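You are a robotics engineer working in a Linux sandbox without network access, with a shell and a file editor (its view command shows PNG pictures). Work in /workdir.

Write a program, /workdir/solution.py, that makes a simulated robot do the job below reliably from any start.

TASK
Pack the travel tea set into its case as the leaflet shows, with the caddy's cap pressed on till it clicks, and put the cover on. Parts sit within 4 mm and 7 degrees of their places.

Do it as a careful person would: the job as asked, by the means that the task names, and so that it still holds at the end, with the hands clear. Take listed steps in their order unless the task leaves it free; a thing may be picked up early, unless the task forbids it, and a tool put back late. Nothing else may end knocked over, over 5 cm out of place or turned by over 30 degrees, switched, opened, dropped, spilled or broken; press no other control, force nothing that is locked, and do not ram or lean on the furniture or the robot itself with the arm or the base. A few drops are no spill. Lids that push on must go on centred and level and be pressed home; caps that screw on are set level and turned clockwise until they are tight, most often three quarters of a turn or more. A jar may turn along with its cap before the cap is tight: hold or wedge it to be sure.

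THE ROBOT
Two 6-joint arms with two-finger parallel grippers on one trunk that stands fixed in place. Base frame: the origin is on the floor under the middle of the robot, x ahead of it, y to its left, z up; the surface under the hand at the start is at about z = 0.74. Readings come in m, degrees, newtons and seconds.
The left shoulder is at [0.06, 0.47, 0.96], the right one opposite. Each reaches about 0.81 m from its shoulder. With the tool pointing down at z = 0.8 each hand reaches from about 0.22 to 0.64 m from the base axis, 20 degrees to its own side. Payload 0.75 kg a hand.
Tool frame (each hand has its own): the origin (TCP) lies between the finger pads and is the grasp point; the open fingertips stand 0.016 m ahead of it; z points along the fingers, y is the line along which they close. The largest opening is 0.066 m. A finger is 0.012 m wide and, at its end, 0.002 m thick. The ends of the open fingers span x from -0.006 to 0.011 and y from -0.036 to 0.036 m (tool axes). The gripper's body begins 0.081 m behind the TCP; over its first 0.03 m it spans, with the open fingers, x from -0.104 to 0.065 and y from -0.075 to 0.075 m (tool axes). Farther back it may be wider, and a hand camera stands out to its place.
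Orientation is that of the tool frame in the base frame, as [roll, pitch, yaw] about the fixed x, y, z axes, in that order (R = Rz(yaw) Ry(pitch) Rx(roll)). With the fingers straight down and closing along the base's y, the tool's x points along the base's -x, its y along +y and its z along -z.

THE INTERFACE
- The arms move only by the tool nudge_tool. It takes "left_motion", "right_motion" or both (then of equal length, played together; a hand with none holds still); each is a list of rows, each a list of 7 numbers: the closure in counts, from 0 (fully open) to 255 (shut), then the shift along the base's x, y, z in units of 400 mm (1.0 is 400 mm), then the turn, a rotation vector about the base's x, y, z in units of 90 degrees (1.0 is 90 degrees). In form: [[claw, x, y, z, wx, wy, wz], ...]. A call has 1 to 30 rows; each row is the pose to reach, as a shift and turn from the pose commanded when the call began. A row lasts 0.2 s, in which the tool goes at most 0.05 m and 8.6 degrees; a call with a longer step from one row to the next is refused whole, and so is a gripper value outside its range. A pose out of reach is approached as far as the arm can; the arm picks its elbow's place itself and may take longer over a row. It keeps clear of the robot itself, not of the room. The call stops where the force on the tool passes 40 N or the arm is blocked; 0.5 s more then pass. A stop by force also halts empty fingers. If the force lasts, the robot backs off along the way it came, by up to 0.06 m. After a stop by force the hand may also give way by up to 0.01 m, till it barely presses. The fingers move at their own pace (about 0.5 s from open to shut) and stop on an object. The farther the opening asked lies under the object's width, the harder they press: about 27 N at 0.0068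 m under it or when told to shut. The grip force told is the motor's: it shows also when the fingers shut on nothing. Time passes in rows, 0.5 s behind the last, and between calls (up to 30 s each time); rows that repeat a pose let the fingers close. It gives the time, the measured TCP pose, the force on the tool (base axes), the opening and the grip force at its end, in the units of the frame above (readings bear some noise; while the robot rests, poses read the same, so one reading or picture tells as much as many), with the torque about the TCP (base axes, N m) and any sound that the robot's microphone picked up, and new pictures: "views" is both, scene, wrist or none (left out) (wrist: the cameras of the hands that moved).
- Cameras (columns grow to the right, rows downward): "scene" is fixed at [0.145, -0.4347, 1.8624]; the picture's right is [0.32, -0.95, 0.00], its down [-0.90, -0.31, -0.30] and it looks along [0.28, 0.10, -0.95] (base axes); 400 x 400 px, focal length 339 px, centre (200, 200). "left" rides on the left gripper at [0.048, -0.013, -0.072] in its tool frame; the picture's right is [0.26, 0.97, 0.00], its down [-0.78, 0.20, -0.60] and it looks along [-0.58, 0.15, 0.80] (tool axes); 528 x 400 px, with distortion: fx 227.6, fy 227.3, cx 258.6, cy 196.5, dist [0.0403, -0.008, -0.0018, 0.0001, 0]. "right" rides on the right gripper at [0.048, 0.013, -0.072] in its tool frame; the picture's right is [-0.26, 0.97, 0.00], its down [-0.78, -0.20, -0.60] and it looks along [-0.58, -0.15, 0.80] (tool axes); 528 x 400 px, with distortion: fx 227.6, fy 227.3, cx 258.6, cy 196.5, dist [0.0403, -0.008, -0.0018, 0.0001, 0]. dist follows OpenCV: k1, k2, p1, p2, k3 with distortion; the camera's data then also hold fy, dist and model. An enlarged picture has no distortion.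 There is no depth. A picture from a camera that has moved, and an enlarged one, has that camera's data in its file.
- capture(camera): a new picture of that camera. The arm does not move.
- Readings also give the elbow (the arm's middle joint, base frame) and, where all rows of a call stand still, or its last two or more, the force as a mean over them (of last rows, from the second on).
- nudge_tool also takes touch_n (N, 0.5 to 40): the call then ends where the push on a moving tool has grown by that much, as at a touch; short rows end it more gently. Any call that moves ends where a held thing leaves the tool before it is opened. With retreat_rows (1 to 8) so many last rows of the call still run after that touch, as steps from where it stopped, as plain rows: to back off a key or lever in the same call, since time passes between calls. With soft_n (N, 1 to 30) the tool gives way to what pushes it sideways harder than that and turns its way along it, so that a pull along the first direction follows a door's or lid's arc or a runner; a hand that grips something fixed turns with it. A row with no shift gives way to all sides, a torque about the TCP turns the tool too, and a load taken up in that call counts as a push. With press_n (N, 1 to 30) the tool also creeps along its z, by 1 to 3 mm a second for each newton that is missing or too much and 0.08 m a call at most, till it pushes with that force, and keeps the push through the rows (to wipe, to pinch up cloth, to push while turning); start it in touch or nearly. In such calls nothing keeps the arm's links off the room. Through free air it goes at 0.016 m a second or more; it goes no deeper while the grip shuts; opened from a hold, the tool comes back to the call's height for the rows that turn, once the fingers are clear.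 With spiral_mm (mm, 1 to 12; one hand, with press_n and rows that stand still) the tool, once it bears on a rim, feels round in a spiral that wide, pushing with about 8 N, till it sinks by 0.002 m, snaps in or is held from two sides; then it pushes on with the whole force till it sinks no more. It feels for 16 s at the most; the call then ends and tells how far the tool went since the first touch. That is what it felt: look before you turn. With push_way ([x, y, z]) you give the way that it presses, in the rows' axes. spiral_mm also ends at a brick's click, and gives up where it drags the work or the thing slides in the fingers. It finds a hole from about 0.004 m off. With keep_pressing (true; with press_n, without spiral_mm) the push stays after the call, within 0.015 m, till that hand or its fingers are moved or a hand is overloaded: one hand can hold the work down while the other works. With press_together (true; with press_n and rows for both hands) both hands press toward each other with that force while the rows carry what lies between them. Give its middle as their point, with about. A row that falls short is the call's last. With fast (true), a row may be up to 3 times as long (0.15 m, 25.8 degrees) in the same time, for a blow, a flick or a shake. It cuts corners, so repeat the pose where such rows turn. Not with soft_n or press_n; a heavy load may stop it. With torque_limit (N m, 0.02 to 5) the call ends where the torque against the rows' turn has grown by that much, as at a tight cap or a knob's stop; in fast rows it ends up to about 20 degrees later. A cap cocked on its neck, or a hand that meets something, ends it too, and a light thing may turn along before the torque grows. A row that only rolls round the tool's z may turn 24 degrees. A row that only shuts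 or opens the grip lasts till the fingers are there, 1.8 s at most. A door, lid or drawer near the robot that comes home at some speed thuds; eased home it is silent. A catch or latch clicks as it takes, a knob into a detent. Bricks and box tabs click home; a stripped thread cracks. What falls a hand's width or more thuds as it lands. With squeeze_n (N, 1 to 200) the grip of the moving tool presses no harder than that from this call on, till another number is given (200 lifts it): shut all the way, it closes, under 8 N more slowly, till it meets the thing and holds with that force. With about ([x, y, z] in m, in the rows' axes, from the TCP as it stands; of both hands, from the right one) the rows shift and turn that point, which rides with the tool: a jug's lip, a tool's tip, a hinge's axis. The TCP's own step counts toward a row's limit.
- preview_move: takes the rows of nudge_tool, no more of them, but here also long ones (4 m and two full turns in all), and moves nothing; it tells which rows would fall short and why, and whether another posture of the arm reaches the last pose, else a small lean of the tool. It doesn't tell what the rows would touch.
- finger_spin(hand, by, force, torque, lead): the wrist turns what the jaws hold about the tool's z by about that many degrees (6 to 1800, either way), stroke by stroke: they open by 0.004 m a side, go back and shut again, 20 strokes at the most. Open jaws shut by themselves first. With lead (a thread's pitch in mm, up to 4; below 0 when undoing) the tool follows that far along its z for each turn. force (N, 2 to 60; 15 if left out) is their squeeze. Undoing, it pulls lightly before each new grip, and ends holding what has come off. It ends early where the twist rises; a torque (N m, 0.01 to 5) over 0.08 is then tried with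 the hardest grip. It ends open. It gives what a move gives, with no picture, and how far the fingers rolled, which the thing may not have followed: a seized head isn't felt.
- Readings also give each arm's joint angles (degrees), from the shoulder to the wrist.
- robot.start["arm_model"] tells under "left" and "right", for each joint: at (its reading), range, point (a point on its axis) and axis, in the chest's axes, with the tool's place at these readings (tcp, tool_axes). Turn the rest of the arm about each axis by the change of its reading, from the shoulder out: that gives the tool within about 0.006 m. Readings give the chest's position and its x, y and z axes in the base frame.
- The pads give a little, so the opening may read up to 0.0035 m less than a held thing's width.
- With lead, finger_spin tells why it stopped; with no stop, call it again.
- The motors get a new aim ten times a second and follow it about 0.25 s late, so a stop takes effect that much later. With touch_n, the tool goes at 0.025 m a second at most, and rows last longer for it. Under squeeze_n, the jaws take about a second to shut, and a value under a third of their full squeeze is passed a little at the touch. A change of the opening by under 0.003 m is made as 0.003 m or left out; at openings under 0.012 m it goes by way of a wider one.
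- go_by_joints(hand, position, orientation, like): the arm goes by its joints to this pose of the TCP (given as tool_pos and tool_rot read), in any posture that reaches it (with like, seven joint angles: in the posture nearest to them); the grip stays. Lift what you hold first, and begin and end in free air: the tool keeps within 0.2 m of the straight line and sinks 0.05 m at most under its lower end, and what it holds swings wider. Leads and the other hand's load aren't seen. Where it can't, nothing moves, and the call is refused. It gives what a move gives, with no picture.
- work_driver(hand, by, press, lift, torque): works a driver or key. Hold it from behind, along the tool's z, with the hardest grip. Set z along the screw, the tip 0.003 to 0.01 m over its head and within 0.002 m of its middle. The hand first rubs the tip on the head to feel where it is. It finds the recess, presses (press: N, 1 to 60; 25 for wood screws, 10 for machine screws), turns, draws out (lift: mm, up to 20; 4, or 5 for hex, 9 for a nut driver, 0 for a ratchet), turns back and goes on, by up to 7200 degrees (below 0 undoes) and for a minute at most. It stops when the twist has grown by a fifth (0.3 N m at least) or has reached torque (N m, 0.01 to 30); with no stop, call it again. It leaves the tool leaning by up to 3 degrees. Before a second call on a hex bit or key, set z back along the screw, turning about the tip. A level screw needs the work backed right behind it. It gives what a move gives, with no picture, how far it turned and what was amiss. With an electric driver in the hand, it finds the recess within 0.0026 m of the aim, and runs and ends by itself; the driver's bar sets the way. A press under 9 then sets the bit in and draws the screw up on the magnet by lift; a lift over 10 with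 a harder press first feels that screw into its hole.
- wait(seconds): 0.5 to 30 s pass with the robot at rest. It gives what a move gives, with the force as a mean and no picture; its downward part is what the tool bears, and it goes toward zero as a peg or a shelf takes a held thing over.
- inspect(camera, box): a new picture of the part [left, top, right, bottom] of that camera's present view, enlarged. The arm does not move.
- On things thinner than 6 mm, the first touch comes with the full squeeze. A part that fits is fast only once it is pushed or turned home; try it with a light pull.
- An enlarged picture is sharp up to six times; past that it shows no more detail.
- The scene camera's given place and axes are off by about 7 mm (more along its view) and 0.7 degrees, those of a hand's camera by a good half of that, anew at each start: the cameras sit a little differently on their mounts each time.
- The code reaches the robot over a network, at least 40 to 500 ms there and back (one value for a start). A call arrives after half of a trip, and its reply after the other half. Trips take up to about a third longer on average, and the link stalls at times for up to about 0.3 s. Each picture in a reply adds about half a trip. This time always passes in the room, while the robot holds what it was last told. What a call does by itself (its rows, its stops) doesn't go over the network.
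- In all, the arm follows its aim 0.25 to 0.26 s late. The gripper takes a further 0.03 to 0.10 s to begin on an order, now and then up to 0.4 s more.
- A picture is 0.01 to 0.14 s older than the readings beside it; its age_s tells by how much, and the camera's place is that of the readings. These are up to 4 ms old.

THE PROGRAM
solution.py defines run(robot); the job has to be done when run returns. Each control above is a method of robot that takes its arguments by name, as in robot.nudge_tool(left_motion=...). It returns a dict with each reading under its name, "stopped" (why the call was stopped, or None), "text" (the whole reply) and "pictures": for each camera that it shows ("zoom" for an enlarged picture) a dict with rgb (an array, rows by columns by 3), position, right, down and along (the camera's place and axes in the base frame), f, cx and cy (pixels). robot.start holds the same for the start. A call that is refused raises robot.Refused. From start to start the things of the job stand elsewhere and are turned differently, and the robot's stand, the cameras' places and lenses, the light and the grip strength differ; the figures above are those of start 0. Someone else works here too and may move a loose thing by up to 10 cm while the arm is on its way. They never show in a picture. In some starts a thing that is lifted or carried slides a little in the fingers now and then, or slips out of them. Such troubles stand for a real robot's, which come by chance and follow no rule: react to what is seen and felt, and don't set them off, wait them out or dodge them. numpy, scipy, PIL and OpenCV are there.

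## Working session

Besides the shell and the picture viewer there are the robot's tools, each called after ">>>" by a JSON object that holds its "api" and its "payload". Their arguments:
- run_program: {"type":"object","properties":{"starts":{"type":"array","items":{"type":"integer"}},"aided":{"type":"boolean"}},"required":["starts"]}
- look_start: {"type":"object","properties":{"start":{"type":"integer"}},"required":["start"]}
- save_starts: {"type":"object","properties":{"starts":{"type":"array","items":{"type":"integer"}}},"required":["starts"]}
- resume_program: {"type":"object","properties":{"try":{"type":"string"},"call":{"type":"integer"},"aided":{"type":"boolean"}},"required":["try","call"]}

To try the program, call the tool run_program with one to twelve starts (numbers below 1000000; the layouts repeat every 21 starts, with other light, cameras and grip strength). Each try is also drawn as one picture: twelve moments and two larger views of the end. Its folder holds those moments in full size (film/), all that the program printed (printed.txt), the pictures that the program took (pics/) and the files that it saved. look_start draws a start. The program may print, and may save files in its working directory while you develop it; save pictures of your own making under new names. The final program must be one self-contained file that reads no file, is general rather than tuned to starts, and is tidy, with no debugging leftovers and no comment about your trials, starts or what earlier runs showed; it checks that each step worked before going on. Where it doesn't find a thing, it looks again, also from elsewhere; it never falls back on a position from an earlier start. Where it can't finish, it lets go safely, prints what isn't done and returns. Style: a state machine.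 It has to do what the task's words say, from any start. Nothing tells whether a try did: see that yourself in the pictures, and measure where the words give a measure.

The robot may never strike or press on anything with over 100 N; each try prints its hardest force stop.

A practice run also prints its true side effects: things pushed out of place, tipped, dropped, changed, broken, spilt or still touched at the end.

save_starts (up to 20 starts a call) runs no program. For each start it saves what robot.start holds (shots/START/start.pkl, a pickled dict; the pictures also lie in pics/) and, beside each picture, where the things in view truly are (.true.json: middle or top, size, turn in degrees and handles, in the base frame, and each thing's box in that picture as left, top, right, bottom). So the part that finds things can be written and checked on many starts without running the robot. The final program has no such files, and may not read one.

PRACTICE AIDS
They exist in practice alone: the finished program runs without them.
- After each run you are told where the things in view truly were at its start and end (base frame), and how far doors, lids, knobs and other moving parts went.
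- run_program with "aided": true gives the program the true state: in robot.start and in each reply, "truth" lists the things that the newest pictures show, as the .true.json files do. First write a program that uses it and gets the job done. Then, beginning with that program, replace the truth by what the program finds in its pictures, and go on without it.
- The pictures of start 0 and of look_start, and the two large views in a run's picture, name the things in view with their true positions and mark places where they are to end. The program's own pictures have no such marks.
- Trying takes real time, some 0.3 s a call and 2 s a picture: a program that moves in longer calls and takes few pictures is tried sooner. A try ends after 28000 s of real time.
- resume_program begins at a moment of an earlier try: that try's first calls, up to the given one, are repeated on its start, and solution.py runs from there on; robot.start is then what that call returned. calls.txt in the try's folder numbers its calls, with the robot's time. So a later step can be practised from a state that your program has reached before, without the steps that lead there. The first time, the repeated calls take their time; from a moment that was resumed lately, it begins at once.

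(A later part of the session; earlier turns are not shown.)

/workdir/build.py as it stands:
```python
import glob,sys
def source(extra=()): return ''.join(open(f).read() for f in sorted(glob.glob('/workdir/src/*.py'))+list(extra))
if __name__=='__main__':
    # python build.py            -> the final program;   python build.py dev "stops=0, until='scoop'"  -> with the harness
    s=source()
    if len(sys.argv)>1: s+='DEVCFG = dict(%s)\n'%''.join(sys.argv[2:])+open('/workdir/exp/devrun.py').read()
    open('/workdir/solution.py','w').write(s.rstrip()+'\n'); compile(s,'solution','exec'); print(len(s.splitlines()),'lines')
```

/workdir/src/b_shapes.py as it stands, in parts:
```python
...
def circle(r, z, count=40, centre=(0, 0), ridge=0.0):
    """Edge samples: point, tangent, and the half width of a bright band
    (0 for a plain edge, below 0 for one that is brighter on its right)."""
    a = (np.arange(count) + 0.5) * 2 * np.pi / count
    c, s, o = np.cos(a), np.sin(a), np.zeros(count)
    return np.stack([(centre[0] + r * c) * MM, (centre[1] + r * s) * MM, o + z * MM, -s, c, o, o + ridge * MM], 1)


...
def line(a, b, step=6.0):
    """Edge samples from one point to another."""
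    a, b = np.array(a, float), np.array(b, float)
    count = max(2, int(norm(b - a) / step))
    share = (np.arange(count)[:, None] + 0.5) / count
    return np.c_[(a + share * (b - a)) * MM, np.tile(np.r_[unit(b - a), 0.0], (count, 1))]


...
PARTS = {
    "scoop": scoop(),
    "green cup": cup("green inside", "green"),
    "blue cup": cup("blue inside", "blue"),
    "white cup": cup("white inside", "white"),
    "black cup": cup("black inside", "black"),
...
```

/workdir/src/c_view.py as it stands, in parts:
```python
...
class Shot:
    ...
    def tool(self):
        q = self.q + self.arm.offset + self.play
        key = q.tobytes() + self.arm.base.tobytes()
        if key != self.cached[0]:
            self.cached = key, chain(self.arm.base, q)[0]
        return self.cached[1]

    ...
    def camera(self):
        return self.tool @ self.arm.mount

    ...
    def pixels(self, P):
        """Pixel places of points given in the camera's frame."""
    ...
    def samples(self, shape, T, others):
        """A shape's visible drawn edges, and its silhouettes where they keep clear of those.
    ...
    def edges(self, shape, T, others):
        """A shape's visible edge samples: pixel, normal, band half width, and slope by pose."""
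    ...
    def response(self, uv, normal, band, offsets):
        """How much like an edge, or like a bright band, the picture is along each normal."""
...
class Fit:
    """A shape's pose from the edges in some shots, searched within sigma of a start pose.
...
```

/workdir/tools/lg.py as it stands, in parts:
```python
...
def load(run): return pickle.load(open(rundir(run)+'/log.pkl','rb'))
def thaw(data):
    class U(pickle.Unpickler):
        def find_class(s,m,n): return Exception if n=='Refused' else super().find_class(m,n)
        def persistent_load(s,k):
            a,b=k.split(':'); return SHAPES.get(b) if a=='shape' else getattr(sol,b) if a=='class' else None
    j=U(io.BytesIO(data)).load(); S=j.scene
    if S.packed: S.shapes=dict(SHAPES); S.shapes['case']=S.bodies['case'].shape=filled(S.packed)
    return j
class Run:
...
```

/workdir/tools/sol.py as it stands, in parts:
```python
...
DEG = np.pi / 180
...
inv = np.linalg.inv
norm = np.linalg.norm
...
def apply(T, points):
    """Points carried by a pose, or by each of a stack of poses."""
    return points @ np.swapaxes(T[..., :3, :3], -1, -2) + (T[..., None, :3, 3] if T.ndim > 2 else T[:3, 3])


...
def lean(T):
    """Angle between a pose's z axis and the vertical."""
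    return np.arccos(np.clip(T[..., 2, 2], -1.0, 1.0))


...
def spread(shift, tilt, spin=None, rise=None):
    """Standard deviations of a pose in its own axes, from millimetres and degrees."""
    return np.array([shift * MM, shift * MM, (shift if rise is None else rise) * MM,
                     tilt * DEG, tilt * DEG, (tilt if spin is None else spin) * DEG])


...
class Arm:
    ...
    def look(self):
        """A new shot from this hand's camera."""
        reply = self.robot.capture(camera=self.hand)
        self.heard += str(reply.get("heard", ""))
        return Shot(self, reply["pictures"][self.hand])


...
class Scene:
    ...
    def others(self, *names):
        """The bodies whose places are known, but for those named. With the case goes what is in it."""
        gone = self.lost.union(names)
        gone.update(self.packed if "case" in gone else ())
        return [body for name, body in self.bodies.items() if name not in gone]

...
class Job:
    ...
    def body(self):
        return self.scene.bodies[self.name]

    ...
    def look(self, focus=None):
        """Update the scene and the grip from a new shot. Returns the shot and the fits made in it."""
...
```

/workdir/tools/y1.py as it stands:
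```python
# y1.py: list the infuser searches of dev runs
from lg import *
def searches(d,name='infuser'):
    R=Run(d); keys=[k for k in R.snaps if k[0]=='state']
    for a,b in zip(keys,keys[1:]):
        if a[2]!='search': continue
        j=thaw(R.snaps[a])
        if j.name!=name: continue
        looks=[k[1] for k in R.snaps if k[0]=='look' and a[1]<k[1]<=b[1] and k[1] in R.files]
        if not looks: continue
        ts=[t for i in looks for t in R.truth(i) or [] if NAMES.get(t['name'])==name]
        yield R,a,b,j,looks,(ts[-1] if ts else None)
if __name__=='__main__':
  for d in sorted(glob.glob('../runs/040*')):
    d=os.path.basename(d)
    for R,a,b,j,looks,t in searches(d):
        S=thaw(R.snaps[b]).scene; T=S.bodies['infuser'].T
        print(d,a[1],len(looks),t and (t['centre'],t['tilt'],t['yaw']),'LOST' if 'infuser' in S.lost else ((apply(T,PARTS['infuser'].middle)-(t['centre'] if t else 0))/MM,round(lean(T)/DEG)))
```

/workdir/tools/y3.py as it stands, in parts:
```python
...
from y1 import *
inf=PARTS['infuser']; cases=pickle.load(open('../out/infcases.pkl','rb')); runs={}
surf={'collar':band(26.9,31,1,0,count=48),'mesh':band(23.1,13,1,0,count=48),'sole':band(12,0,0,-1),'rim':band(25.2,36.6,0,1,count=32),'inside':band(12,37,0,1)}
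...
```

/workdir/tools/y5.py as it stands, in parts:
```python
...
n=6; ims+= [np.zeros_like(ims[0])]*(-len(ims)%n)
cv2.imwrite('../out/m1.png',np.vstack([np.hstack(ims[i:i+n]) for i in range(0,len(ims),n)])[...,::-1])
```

```bash
cd /workdir; for s in 5 20; do echo "--- $s"; awk '/DROP/{f=1} f' runs/040_start$s/trace.txt | grep -v -E 'miss|TEXT' | cut -c1-170 | head -60; done
```

```text
--- 5
   DROP 90 infuser lift let go at [0.503, 0.083, 0.857] tilt 51 -> [([0.471, 0.057, 0.773], 81)]
   BLOCKED 90 ('injected',) ['<module>', 'run', 'run_', 'step', 'carry']
Held up: injected
90 recover infuser w=65.8 f=[-14.4   5.8   2.3]
The infuser has slipped out of the fingers.
91 search infuser w=0.0 f=[-7.9  3.9  2. ]
   look 94: 7 seen LOST {'infuser'}  
   look 96: 7 seen LOST {'infuser'}  
   look 98: 8 seen LOST {'infuser'}  
98 preview infuser w=65.8 f=[-12.9  14.   -1.9]
   look 103: 1 seen | case 0.89 [ 2.3  3.5 -0.2] tilt 0/0 yaw -0.1 
   look 104: 2 seen | pot 1.00 [ 1.8  3.5 -0.2] tilt 0/0 
== infuser right cost 8.7 tilt 45/40 seat t=247 cpu=82 wall=463
   look 108: 7 seen | infuser 0.89 [0.1 3.2 0.7] tilt 81/81 
   look 110: 8 seen | infuser 0.92 [0.5 3.7 0.2] tilt 81/81 
113 carry infuser w=52.5 f=[-4.6 -6.7  3.2]
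The infuser has slid in the fingers.
   look 115: 6 seen  | held 0.93 [ 2.3  3.6 -0.6] tilt 76/75 grip [ 5.3 -0.3  1.  -2.5 -3.2  0. ]
118 line_up infuser w=52.5 f=[-0.6 -0.2  3.3]
   look 119: 2 seen | case 0.88 [ 2.8  3.4 -0.2] tilt 0/0 yaw -0.1 | held 0.95 [2.9 3.4 0.5] tilt 1/1 grip [ 5.2 -0.4  1.  -2.9 -3.3 -0. ]
   look 121: 2 seen | case 0.87 [ 3.   3.3 -0.2] tilt 0/0 yaw -0.0 | held 0.94 [3.  3.5 0.3] tilt 0/1 grip [ 5.3 -0.4  1.  -2.9 -3.5 -0. ]
   look 123: 2 seen | case 0.91 [ 3.   3.2 -0.2] tilt 0/0 yaw 0.0 | held 0.95 [ 2.4  3.2 -0.2] tilt 0/1 grip [ 5.3 -0.4  1.  -2.7 -3.6  0. ]
123 insert infuser w=52.2 f=[2.7 1.3 3.2]
   look 129: 2 seen  | held 0.88 [ 2.8  3.  -0.7] tilt 0/1 grip [ 5.4 -0.4  0.9 -2.8 -3.7 -0. ]
129 release infuser w=52.2 f=[0.6 1.  6. ]
   look 133: 2 seen | infuser 0.92 [2.3 3.2 0.3] tilt 0/0 
133 accept infuser w=66.1 f=[-1.  -0.4 -5.6]
133 finish infuser w=66.1 f=[-1.  -0.4 -5.6]
END calls=136 t=300 cpu=85 wall=526 left: ['scoop', 'green cup', 'blue cup', 'white cup', 'black cup', 'pitcher', 'caddy', 'cap', 'lid', 'cover'] {'blocked': 1, ('search'
--- 20
   DROP 86 infuser way let go at [0.365, -0.033, 0.857] tilt 43 -> [([0.375, -0.15, 0.765], 81)]
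   BLOCKED 86 ('injected',) ['<module>', 'run', 'run_', 'step', 'carry']
Held up: injected
86 recover infuser w=66.0 f=[-9.9  9.6  1.7]
The infuser has slipped out of the fingers.
87 search infuser w=0.0 f=[-10.1  10.3   0.5]
   look 90: 3 seen LOST {'infuser'}  
   look 92: 5 seen LOST {'infuser'}  
   look 94: 5 seen LOST {'infuser'}  
94 preview infuser w=66.0 f=[-9.1 18.7 -3.6]
   look 99: 3 seen | case 0.90 [-1.4 -0.4 -0.7] tilt 0/0 yaw -0.2 
   look 100: 4 seen | pot 1.00 [-1.1 -0.7 -0.6] tilt 0/0 
== infuser right cost 6.1 tilt 29/40 seat t=234 cpu=65 wall=377
   look 104: 2 seen | infuser UNSEEN [6.4 2.9 4.7] tilt 65/81 
104 preview infuser w=66.0 f=[-4.  -6.4  3.6]
   look 107: 2 seen | case 0.72 [-0.4 -0.3 -0.7] tilt 0/0 yaw -0.1 
   look 108: 3 seen | pot 0.68 [-0.5 -0.7 -0.6] tilt 0/0 
== infuser right cost 10.6 tilt 33/52 seat t=264 cpu=81 wall=423
   look 113: 3 seen | infuser 0.71 [-1.  -1.4 -0.8] tilt 80/81 
   look 115: 3 seen | infuser 0.71 [-0.8 -1.6 -0.5] tilt 80/81 
118 carry infuser w=52.4 f=[-2.6 -2.   3.6]
   look 120: 4 seen  | held 0.70 [-1.3 -2.9 -0.3] tilt 80/80 grip [ 1.9  0.2  0.8  0.7 -0.1  0.1]
123 line_up infuser w=52.4 f=[-0.1  0.   0.8]
   look 124: 4 seen | case 0.93 [-0.7 -0.8 -0.6] tilt 0/0 yaw -0.2 | held 0.82 [-1.1 -2.6 -1.3] tilt 1/1 grip [ 2.   0.1  0.4  1.2 -0.9  0. ]
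   look 126: 4 seen | case 0.87 [-0.7 -1.  -0.6] tilt 0/0 yaw -0.2 | held 0.83 [-0.9 -3.  -1.8] tilt 0/0 grip [ 2.   0.1  0.3  1.1 -1.   0. ]
   look 128: 4 seen | case 0.91 [-0.7 -0.9 -0.6] tilt 0/0 yaw -0.2 | held 0.84 [-1.5 -3.1 -0.8] tilt 0/0 grip [ 2.   0.   0.3  1.1 -0.9  0. ]
128 insert infuser w=52.4 f=[-16.5  -6.9   4.6]
   look 133: 3 seen  | held 0.80 [-1.2 -1.9 -0.9] tilt 3/3 grip [ 2.2 -0.1  0.4  0.5 -0.7  0.2]
   look 137: 2 seen  | held 0.83 [-1.8 -2.4 -1.6] tilt 1/1 grip [ 2.  -0.3  0.4  0.3 -0.1  0.2]
141 release infuser w=52.4 f=[11.5  4.9 -0.9]
   look 145: 3 seen | infuser 0.86 [-0.1 -1.  -0.9] tilt 0/0 
145 accept infuser w=66.0 f=[19.4  7.8 -5.6]
145 finish infuser w=66.0 f=[19.4  7.8 -5.6]
END calls=148 t=342 cpu=90 wall=542 left: ['scoop', 'green cup', 'blue cup', 'white cup', 'black cup', 'pitcher', 'caddy', 'cap', 'lid', 'cover'] {'infuser': 3, 'blocked'
```

```bash
cd /workdir/tools; cat > y6.py <<'EOF'
# y6.py: which edge samples of the lying infuser find an edge
from y1 import *
inf=PARTS['infuser']; cases=pickle.load(open('../out/infcases.pkl','rb')); ims=[]
for d,a,b,looks,T,t in cases:
    if (d[9:],a[1]) not in (('20',87),('357',210),('368',164),('5',91)): continue
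    R=Run(d); shots=[R.look(i)[2] for i in looks]; S=thaw(R.snaps[b]).scene; others=S.others('infuser')
    for s in shots:
        f=Fit([s],inf,T,spread(1.5,2),others); uv,n,bd,J=s.edges(inf,f.T,others); print(d,'%.2f'%f.support,f.count)
        off=np.arange(-3,3.1,.5); st=s.response(uv,n,bd,off); Z=5
        c=s.pixels(apply(inv(s.camera),apply(T,inf.middle)[None]))[0].astype(int); c=np.clip(c,[45,45],[528-45,400-45])
        im=cv2.resize(s.rgb[c[1]-45:c[1]+45,c[0]-45:c[0]+45],None,fx=Z,fy=Z,interpolation=cv2.INTER_CUBIC)
        for u,nn,r in zip(uv,n,st):
            k=r.argmax(); p=(u-c+45+.5)*Z-.5; col=(0,255,0) if r[k]>.1 else (255,255,0) if r[k]>.04 else (255,0,0)
            cv2.circle(im,tuple(int(x) for x in p),1,col,-1); cv2.line(im,tuple(int(x) for x in p),tuple(int(x) for x in p+nn*off[k]*Z),col,1)
        ims.append(im)
n=4; ims+= [np.zeros_like(ims[0])]*(-len(ims)%n)
cv2.imwrite('../out/m1.png',np.vstack([np.hstack(ims[i:i+n]) for i in range(0,len(ims),n)])[...,::-1])
EOF
python y6.py
```

```text
040_start20 0.71 86
040_start20 0.60 84
040_start20 0.81 38
040_start357 0.73 87
040_start357 0.70 104
040_start357 0.78 167
040_start368 0.72 83
040_start368 0.63 82
040_start368 0.73 50
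040_start5 0.77 78
040_start5 0.74 98
040_start5 0.79 161
```

View /workdir/out/m1.png

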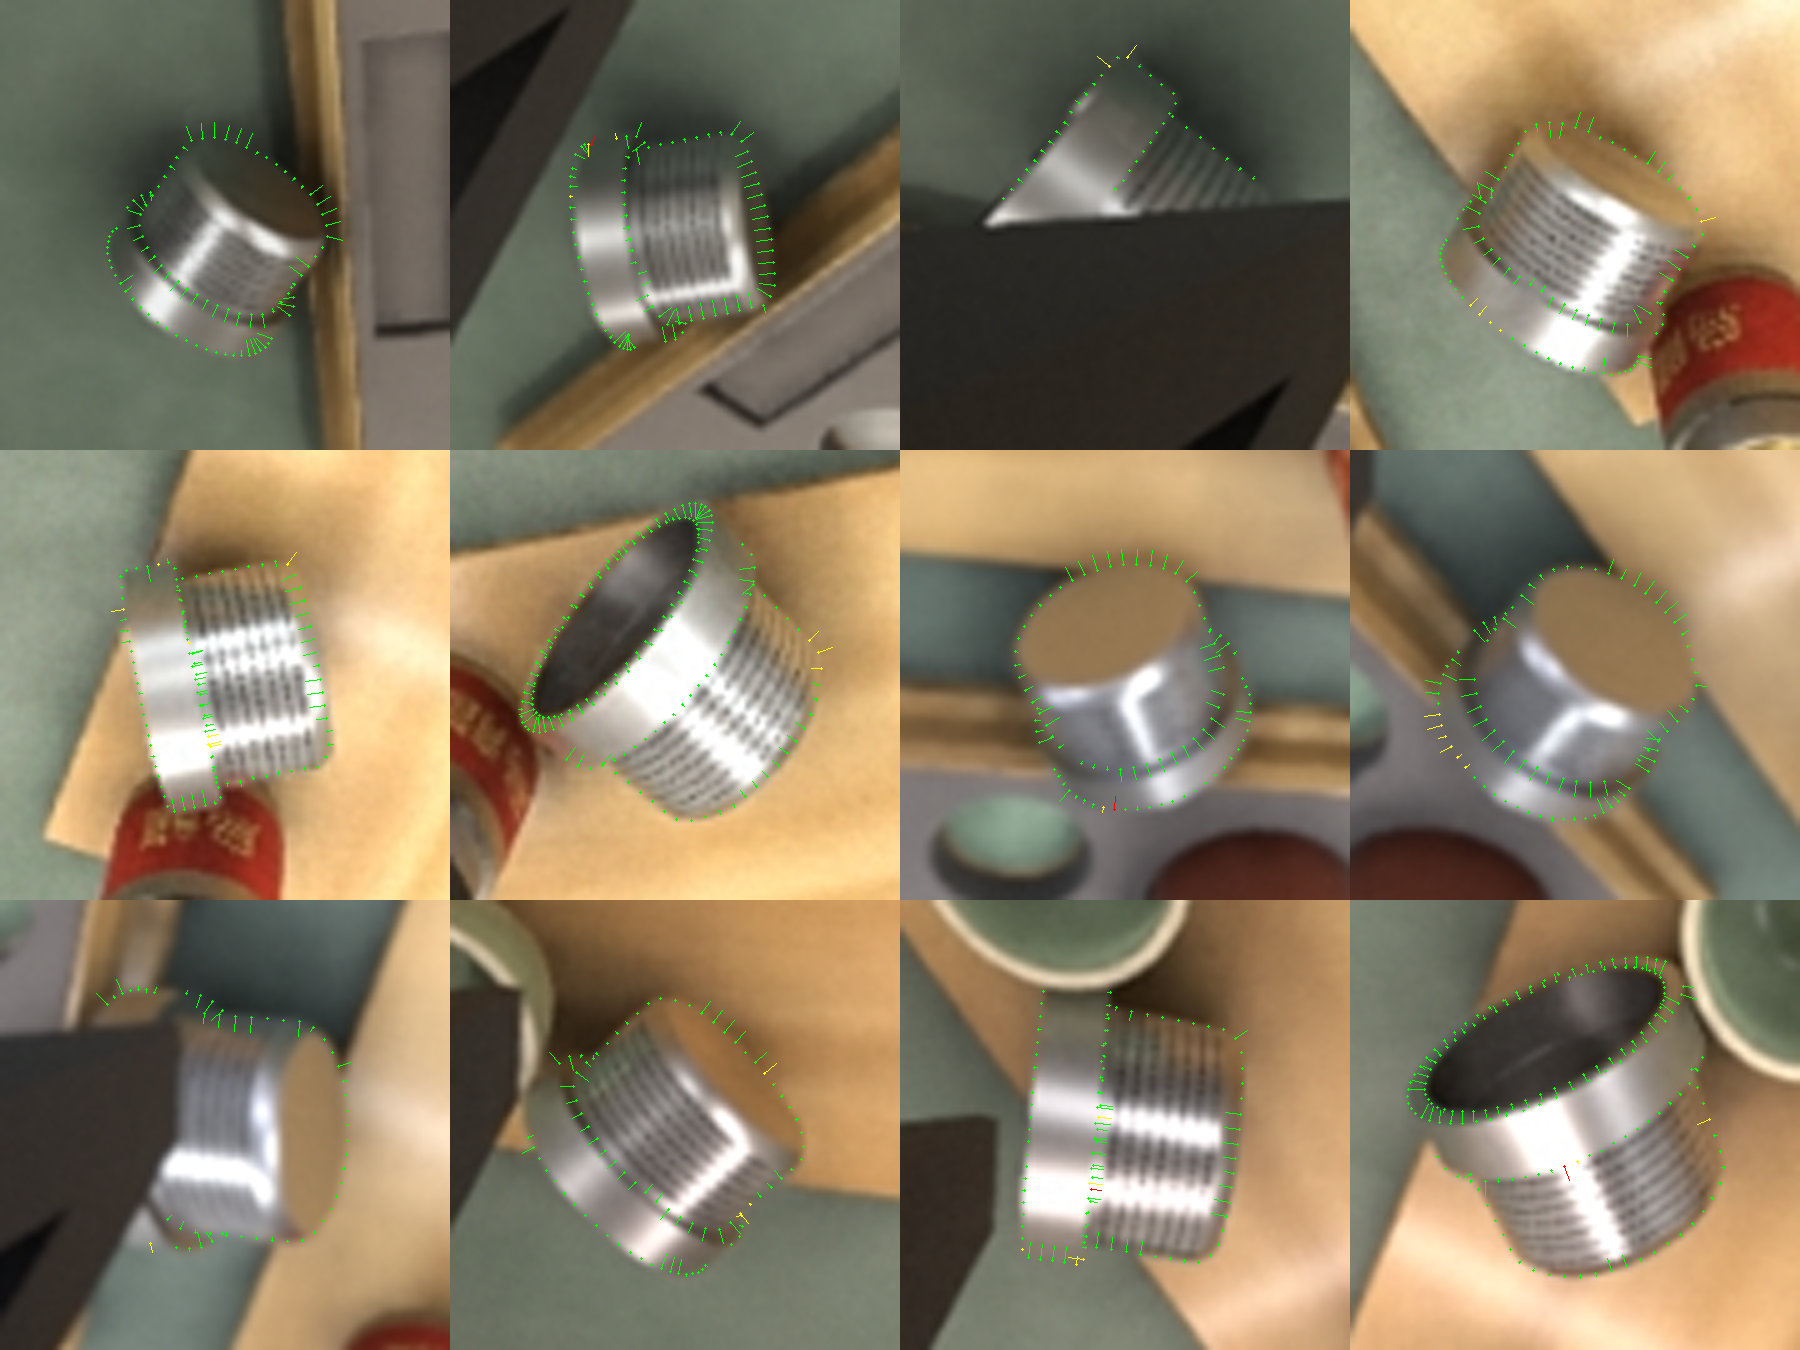

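```bash
cd /workdir/tools; cat > y7.py <<'EOF'
from y1 import *
inf=PARTS['infuser']; cases=pickle.load(open('../out/infcases.pkl','rb')); e0=inf.fine.copy(); out=[]
for d,a,b,looks,T,t in cases:
    if (d[9:],a[1]) not in (('20',87),('357',210),('368',164),('368',117),('5',91),('8',162)): continue
    R=Run(d); shots=[R.look(i)[2] for i in looks]; S=thaw(R.snaps[b]).scene; others=S.others('infuser'); row=[]
    for r in (None,19,20,20.5,21,21.5):
        inf.fine=e0 if r is None else np.r_[e0,circle(r,0,44)]
        row.append([Fit([s],inf,T,spread(1.5,2),others).support for s in shots[:2]]+[Fit(shots,inf,T,spread(1.5,2),others).support])
    print(d,np.array(row).T.round(2).tolist()); out.append(np.mean(row,1))
print(np.mean(out,0).round(3))
inf.fine=circle(21,0,44); o=inf.outlines; inf.outlines=[]
for d in ('040_start4','040_start5','040_start6','040_start20'):
    R=Run(d); n=[]
    for k in R.snaps:
        if k[0]=='look' and k[1] in R.files:
            j,f,s=R.look(k[1])
            if j.name=='infuser' and 'infuser' not in j.scene.lost:
                T=j.body.T if j.grip is None else s.tool@inv(j.grip)
                if lean(T)<35*DEG and norm(apply(T,inf.middle)-s.camera[:3,3])<.15: n.append(len(s.samples(inf,T,[])))
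    print(d,n)
EOF
python y7.py
```

```text
040_start20 [[0.71, 0.72, 0.72, 0.71, 0.71, 0.7], [0.6, 0.6, 0.6, 0.6, 0.6, 0.6], [0.61, 0.61, 0.6, 0.61, 0.61, 0.61]]
040_start357 [[0.73, 0.73, 0.75, 0.74, 0.71, 0.73], [0.7, 0.7, 0.7, 0.7, 0.7, 0.7], [0.68, 0.66, 0.65, 0.66, 0.66, 0.66]]
040_start368 [[0.7, 0.68, 0.73, 0.75, 0.74, 0.72], [0.62, 0.6, 0.67, 0.69, 0.71, 0.69], [0.58, 0.57, 0.61, 0.62, 0.62, 0.63]]
040_start368 [[0.72, 0.69, 0.72, 0.74, 0.75, 0.76], [0.63, 0.62, 0.7, 0.73, 0.73, 0.73], [0.66, 0.63, 0.69, 0.71, 0.71, 0.68]]
040_start5 [[0.77, 0.71, 0.73, 0.74, 0.74, 0.74], [0.74, 0.74, 0.74, 0.74, 0.74, 0.74], [0.74, 0.71, 0.72, 0.73, 0.73, 0.74]]
040_start8 [[0.77, 0.77, 0.81, 0.81, 0.8, 0.79], [0.79, 0.78, 0.8, 0.81, 0.8, 0.79], [0.77, 0.76, 0.79, 0.78, 0.78, 0.75]]
[0.7  0.68 0.71 0.71 0.71 0.71]
040_start4 [7, 8, 0, 0, 0, 0, 0, 0, 0, 0]
040_start5 [0, 4, 0, 0, 0, 0]
040_start6 [12, 0, 0, 0, 0, 0, 0, 0, 0, 0, 0, 0, 0]
040_start20 [0, 0, 16, 16, 16, 16, 16]
```

```bash
cd /workdir/tools; export OMP_NUM_THREADS=1; timeout 500 python z9.py 037 1 2>&1 | cut -c1-200
```

```text
037_start11 146 3 truth ([0.594, -0.303, 0.763], 127) -> (array([-94.85, 110.99,   0.64]), 10, array([-0.12, -0.12,  0.99])) 11s
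037_start13 237 3 truth ([0.499, 0.016, 0.753], 167) -> (array([1.77, 0.81, 2.52]), 167, array([-0.02,  0.22, -0.97])) 9s
037_start15 152 3 truth ([0.339, -0.183, 0.748], 180) -> (array([ 0.75,  1.65, -0.15]), 0, array([-0., -0.,  1.])) 2s
037_start19 117 3 truth ([0.456, 0.15, 0.756], 180) -> (array([ 3.32, -3.21, -0.15]), 0, array([-0.,  0.,  1.])) 1s
037_start2 121 3 truth ([0.498, -0.053, 0.756], 180) -> (array([ 7.72, -3.64, -0.15]), 0, array([-0., -0.,  1.])) 1s
037_start3 152 3 truth ([0.401, -0.222, 0.763], 90) -> (array([-0.09,  2.01, -1.06]), 90, array([-0.68,  0.73, -0.  ])) 14s
037_start336 121 3 truth ([0.586, 0.006, 0.756], 180) -> (array([ 5.44, -3.38, -0.15]), 0, array([-0.,  0.,  1.])) 11s
037_start4 119 3 truth ([0.359, -0.053, 0.748], 180) -> (array([ 1.42,  0.83, -0.15]), 0, array([0., 0., 1.])) 2s
037_start5 104 3 truth ([0.569, 0.141, 0.756], 0) -> (array([ 0.79,  4.5 , -0.15]), 0, array([-0., -0.,  1.])) 0s
037_start6 154 3 truth ([0.314, -0.013, 0.748], 180) -> (array([-2.03,  0.24,  0.15]), 180, array([ 0., -0., -1.])) 12s
037_start7 90 3 truth ([0.378, -0.064, 0.774], 68) -> (array([190.15, 145.85,  -0.8 ]), 96, array([ 0.64, -0.76, -0.11])) 17s
037_start8 120 3 truth ([0.325, -0.062, 0.763], 90) -> (array([-0.81, -2.35,  3.47]), 90, array([-0.01,  1.  , -0.  ])) 15s
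```

```bash
cd /workdir; python build.py dev 'steps=[["pot"],["infuser"]], drop=["infuser"], modes=["lift","lift","lift","way"], tilt=(35,60), cpu=700, wall=1400, blocked=6, stops=3'
```

```text
2209 lines
```

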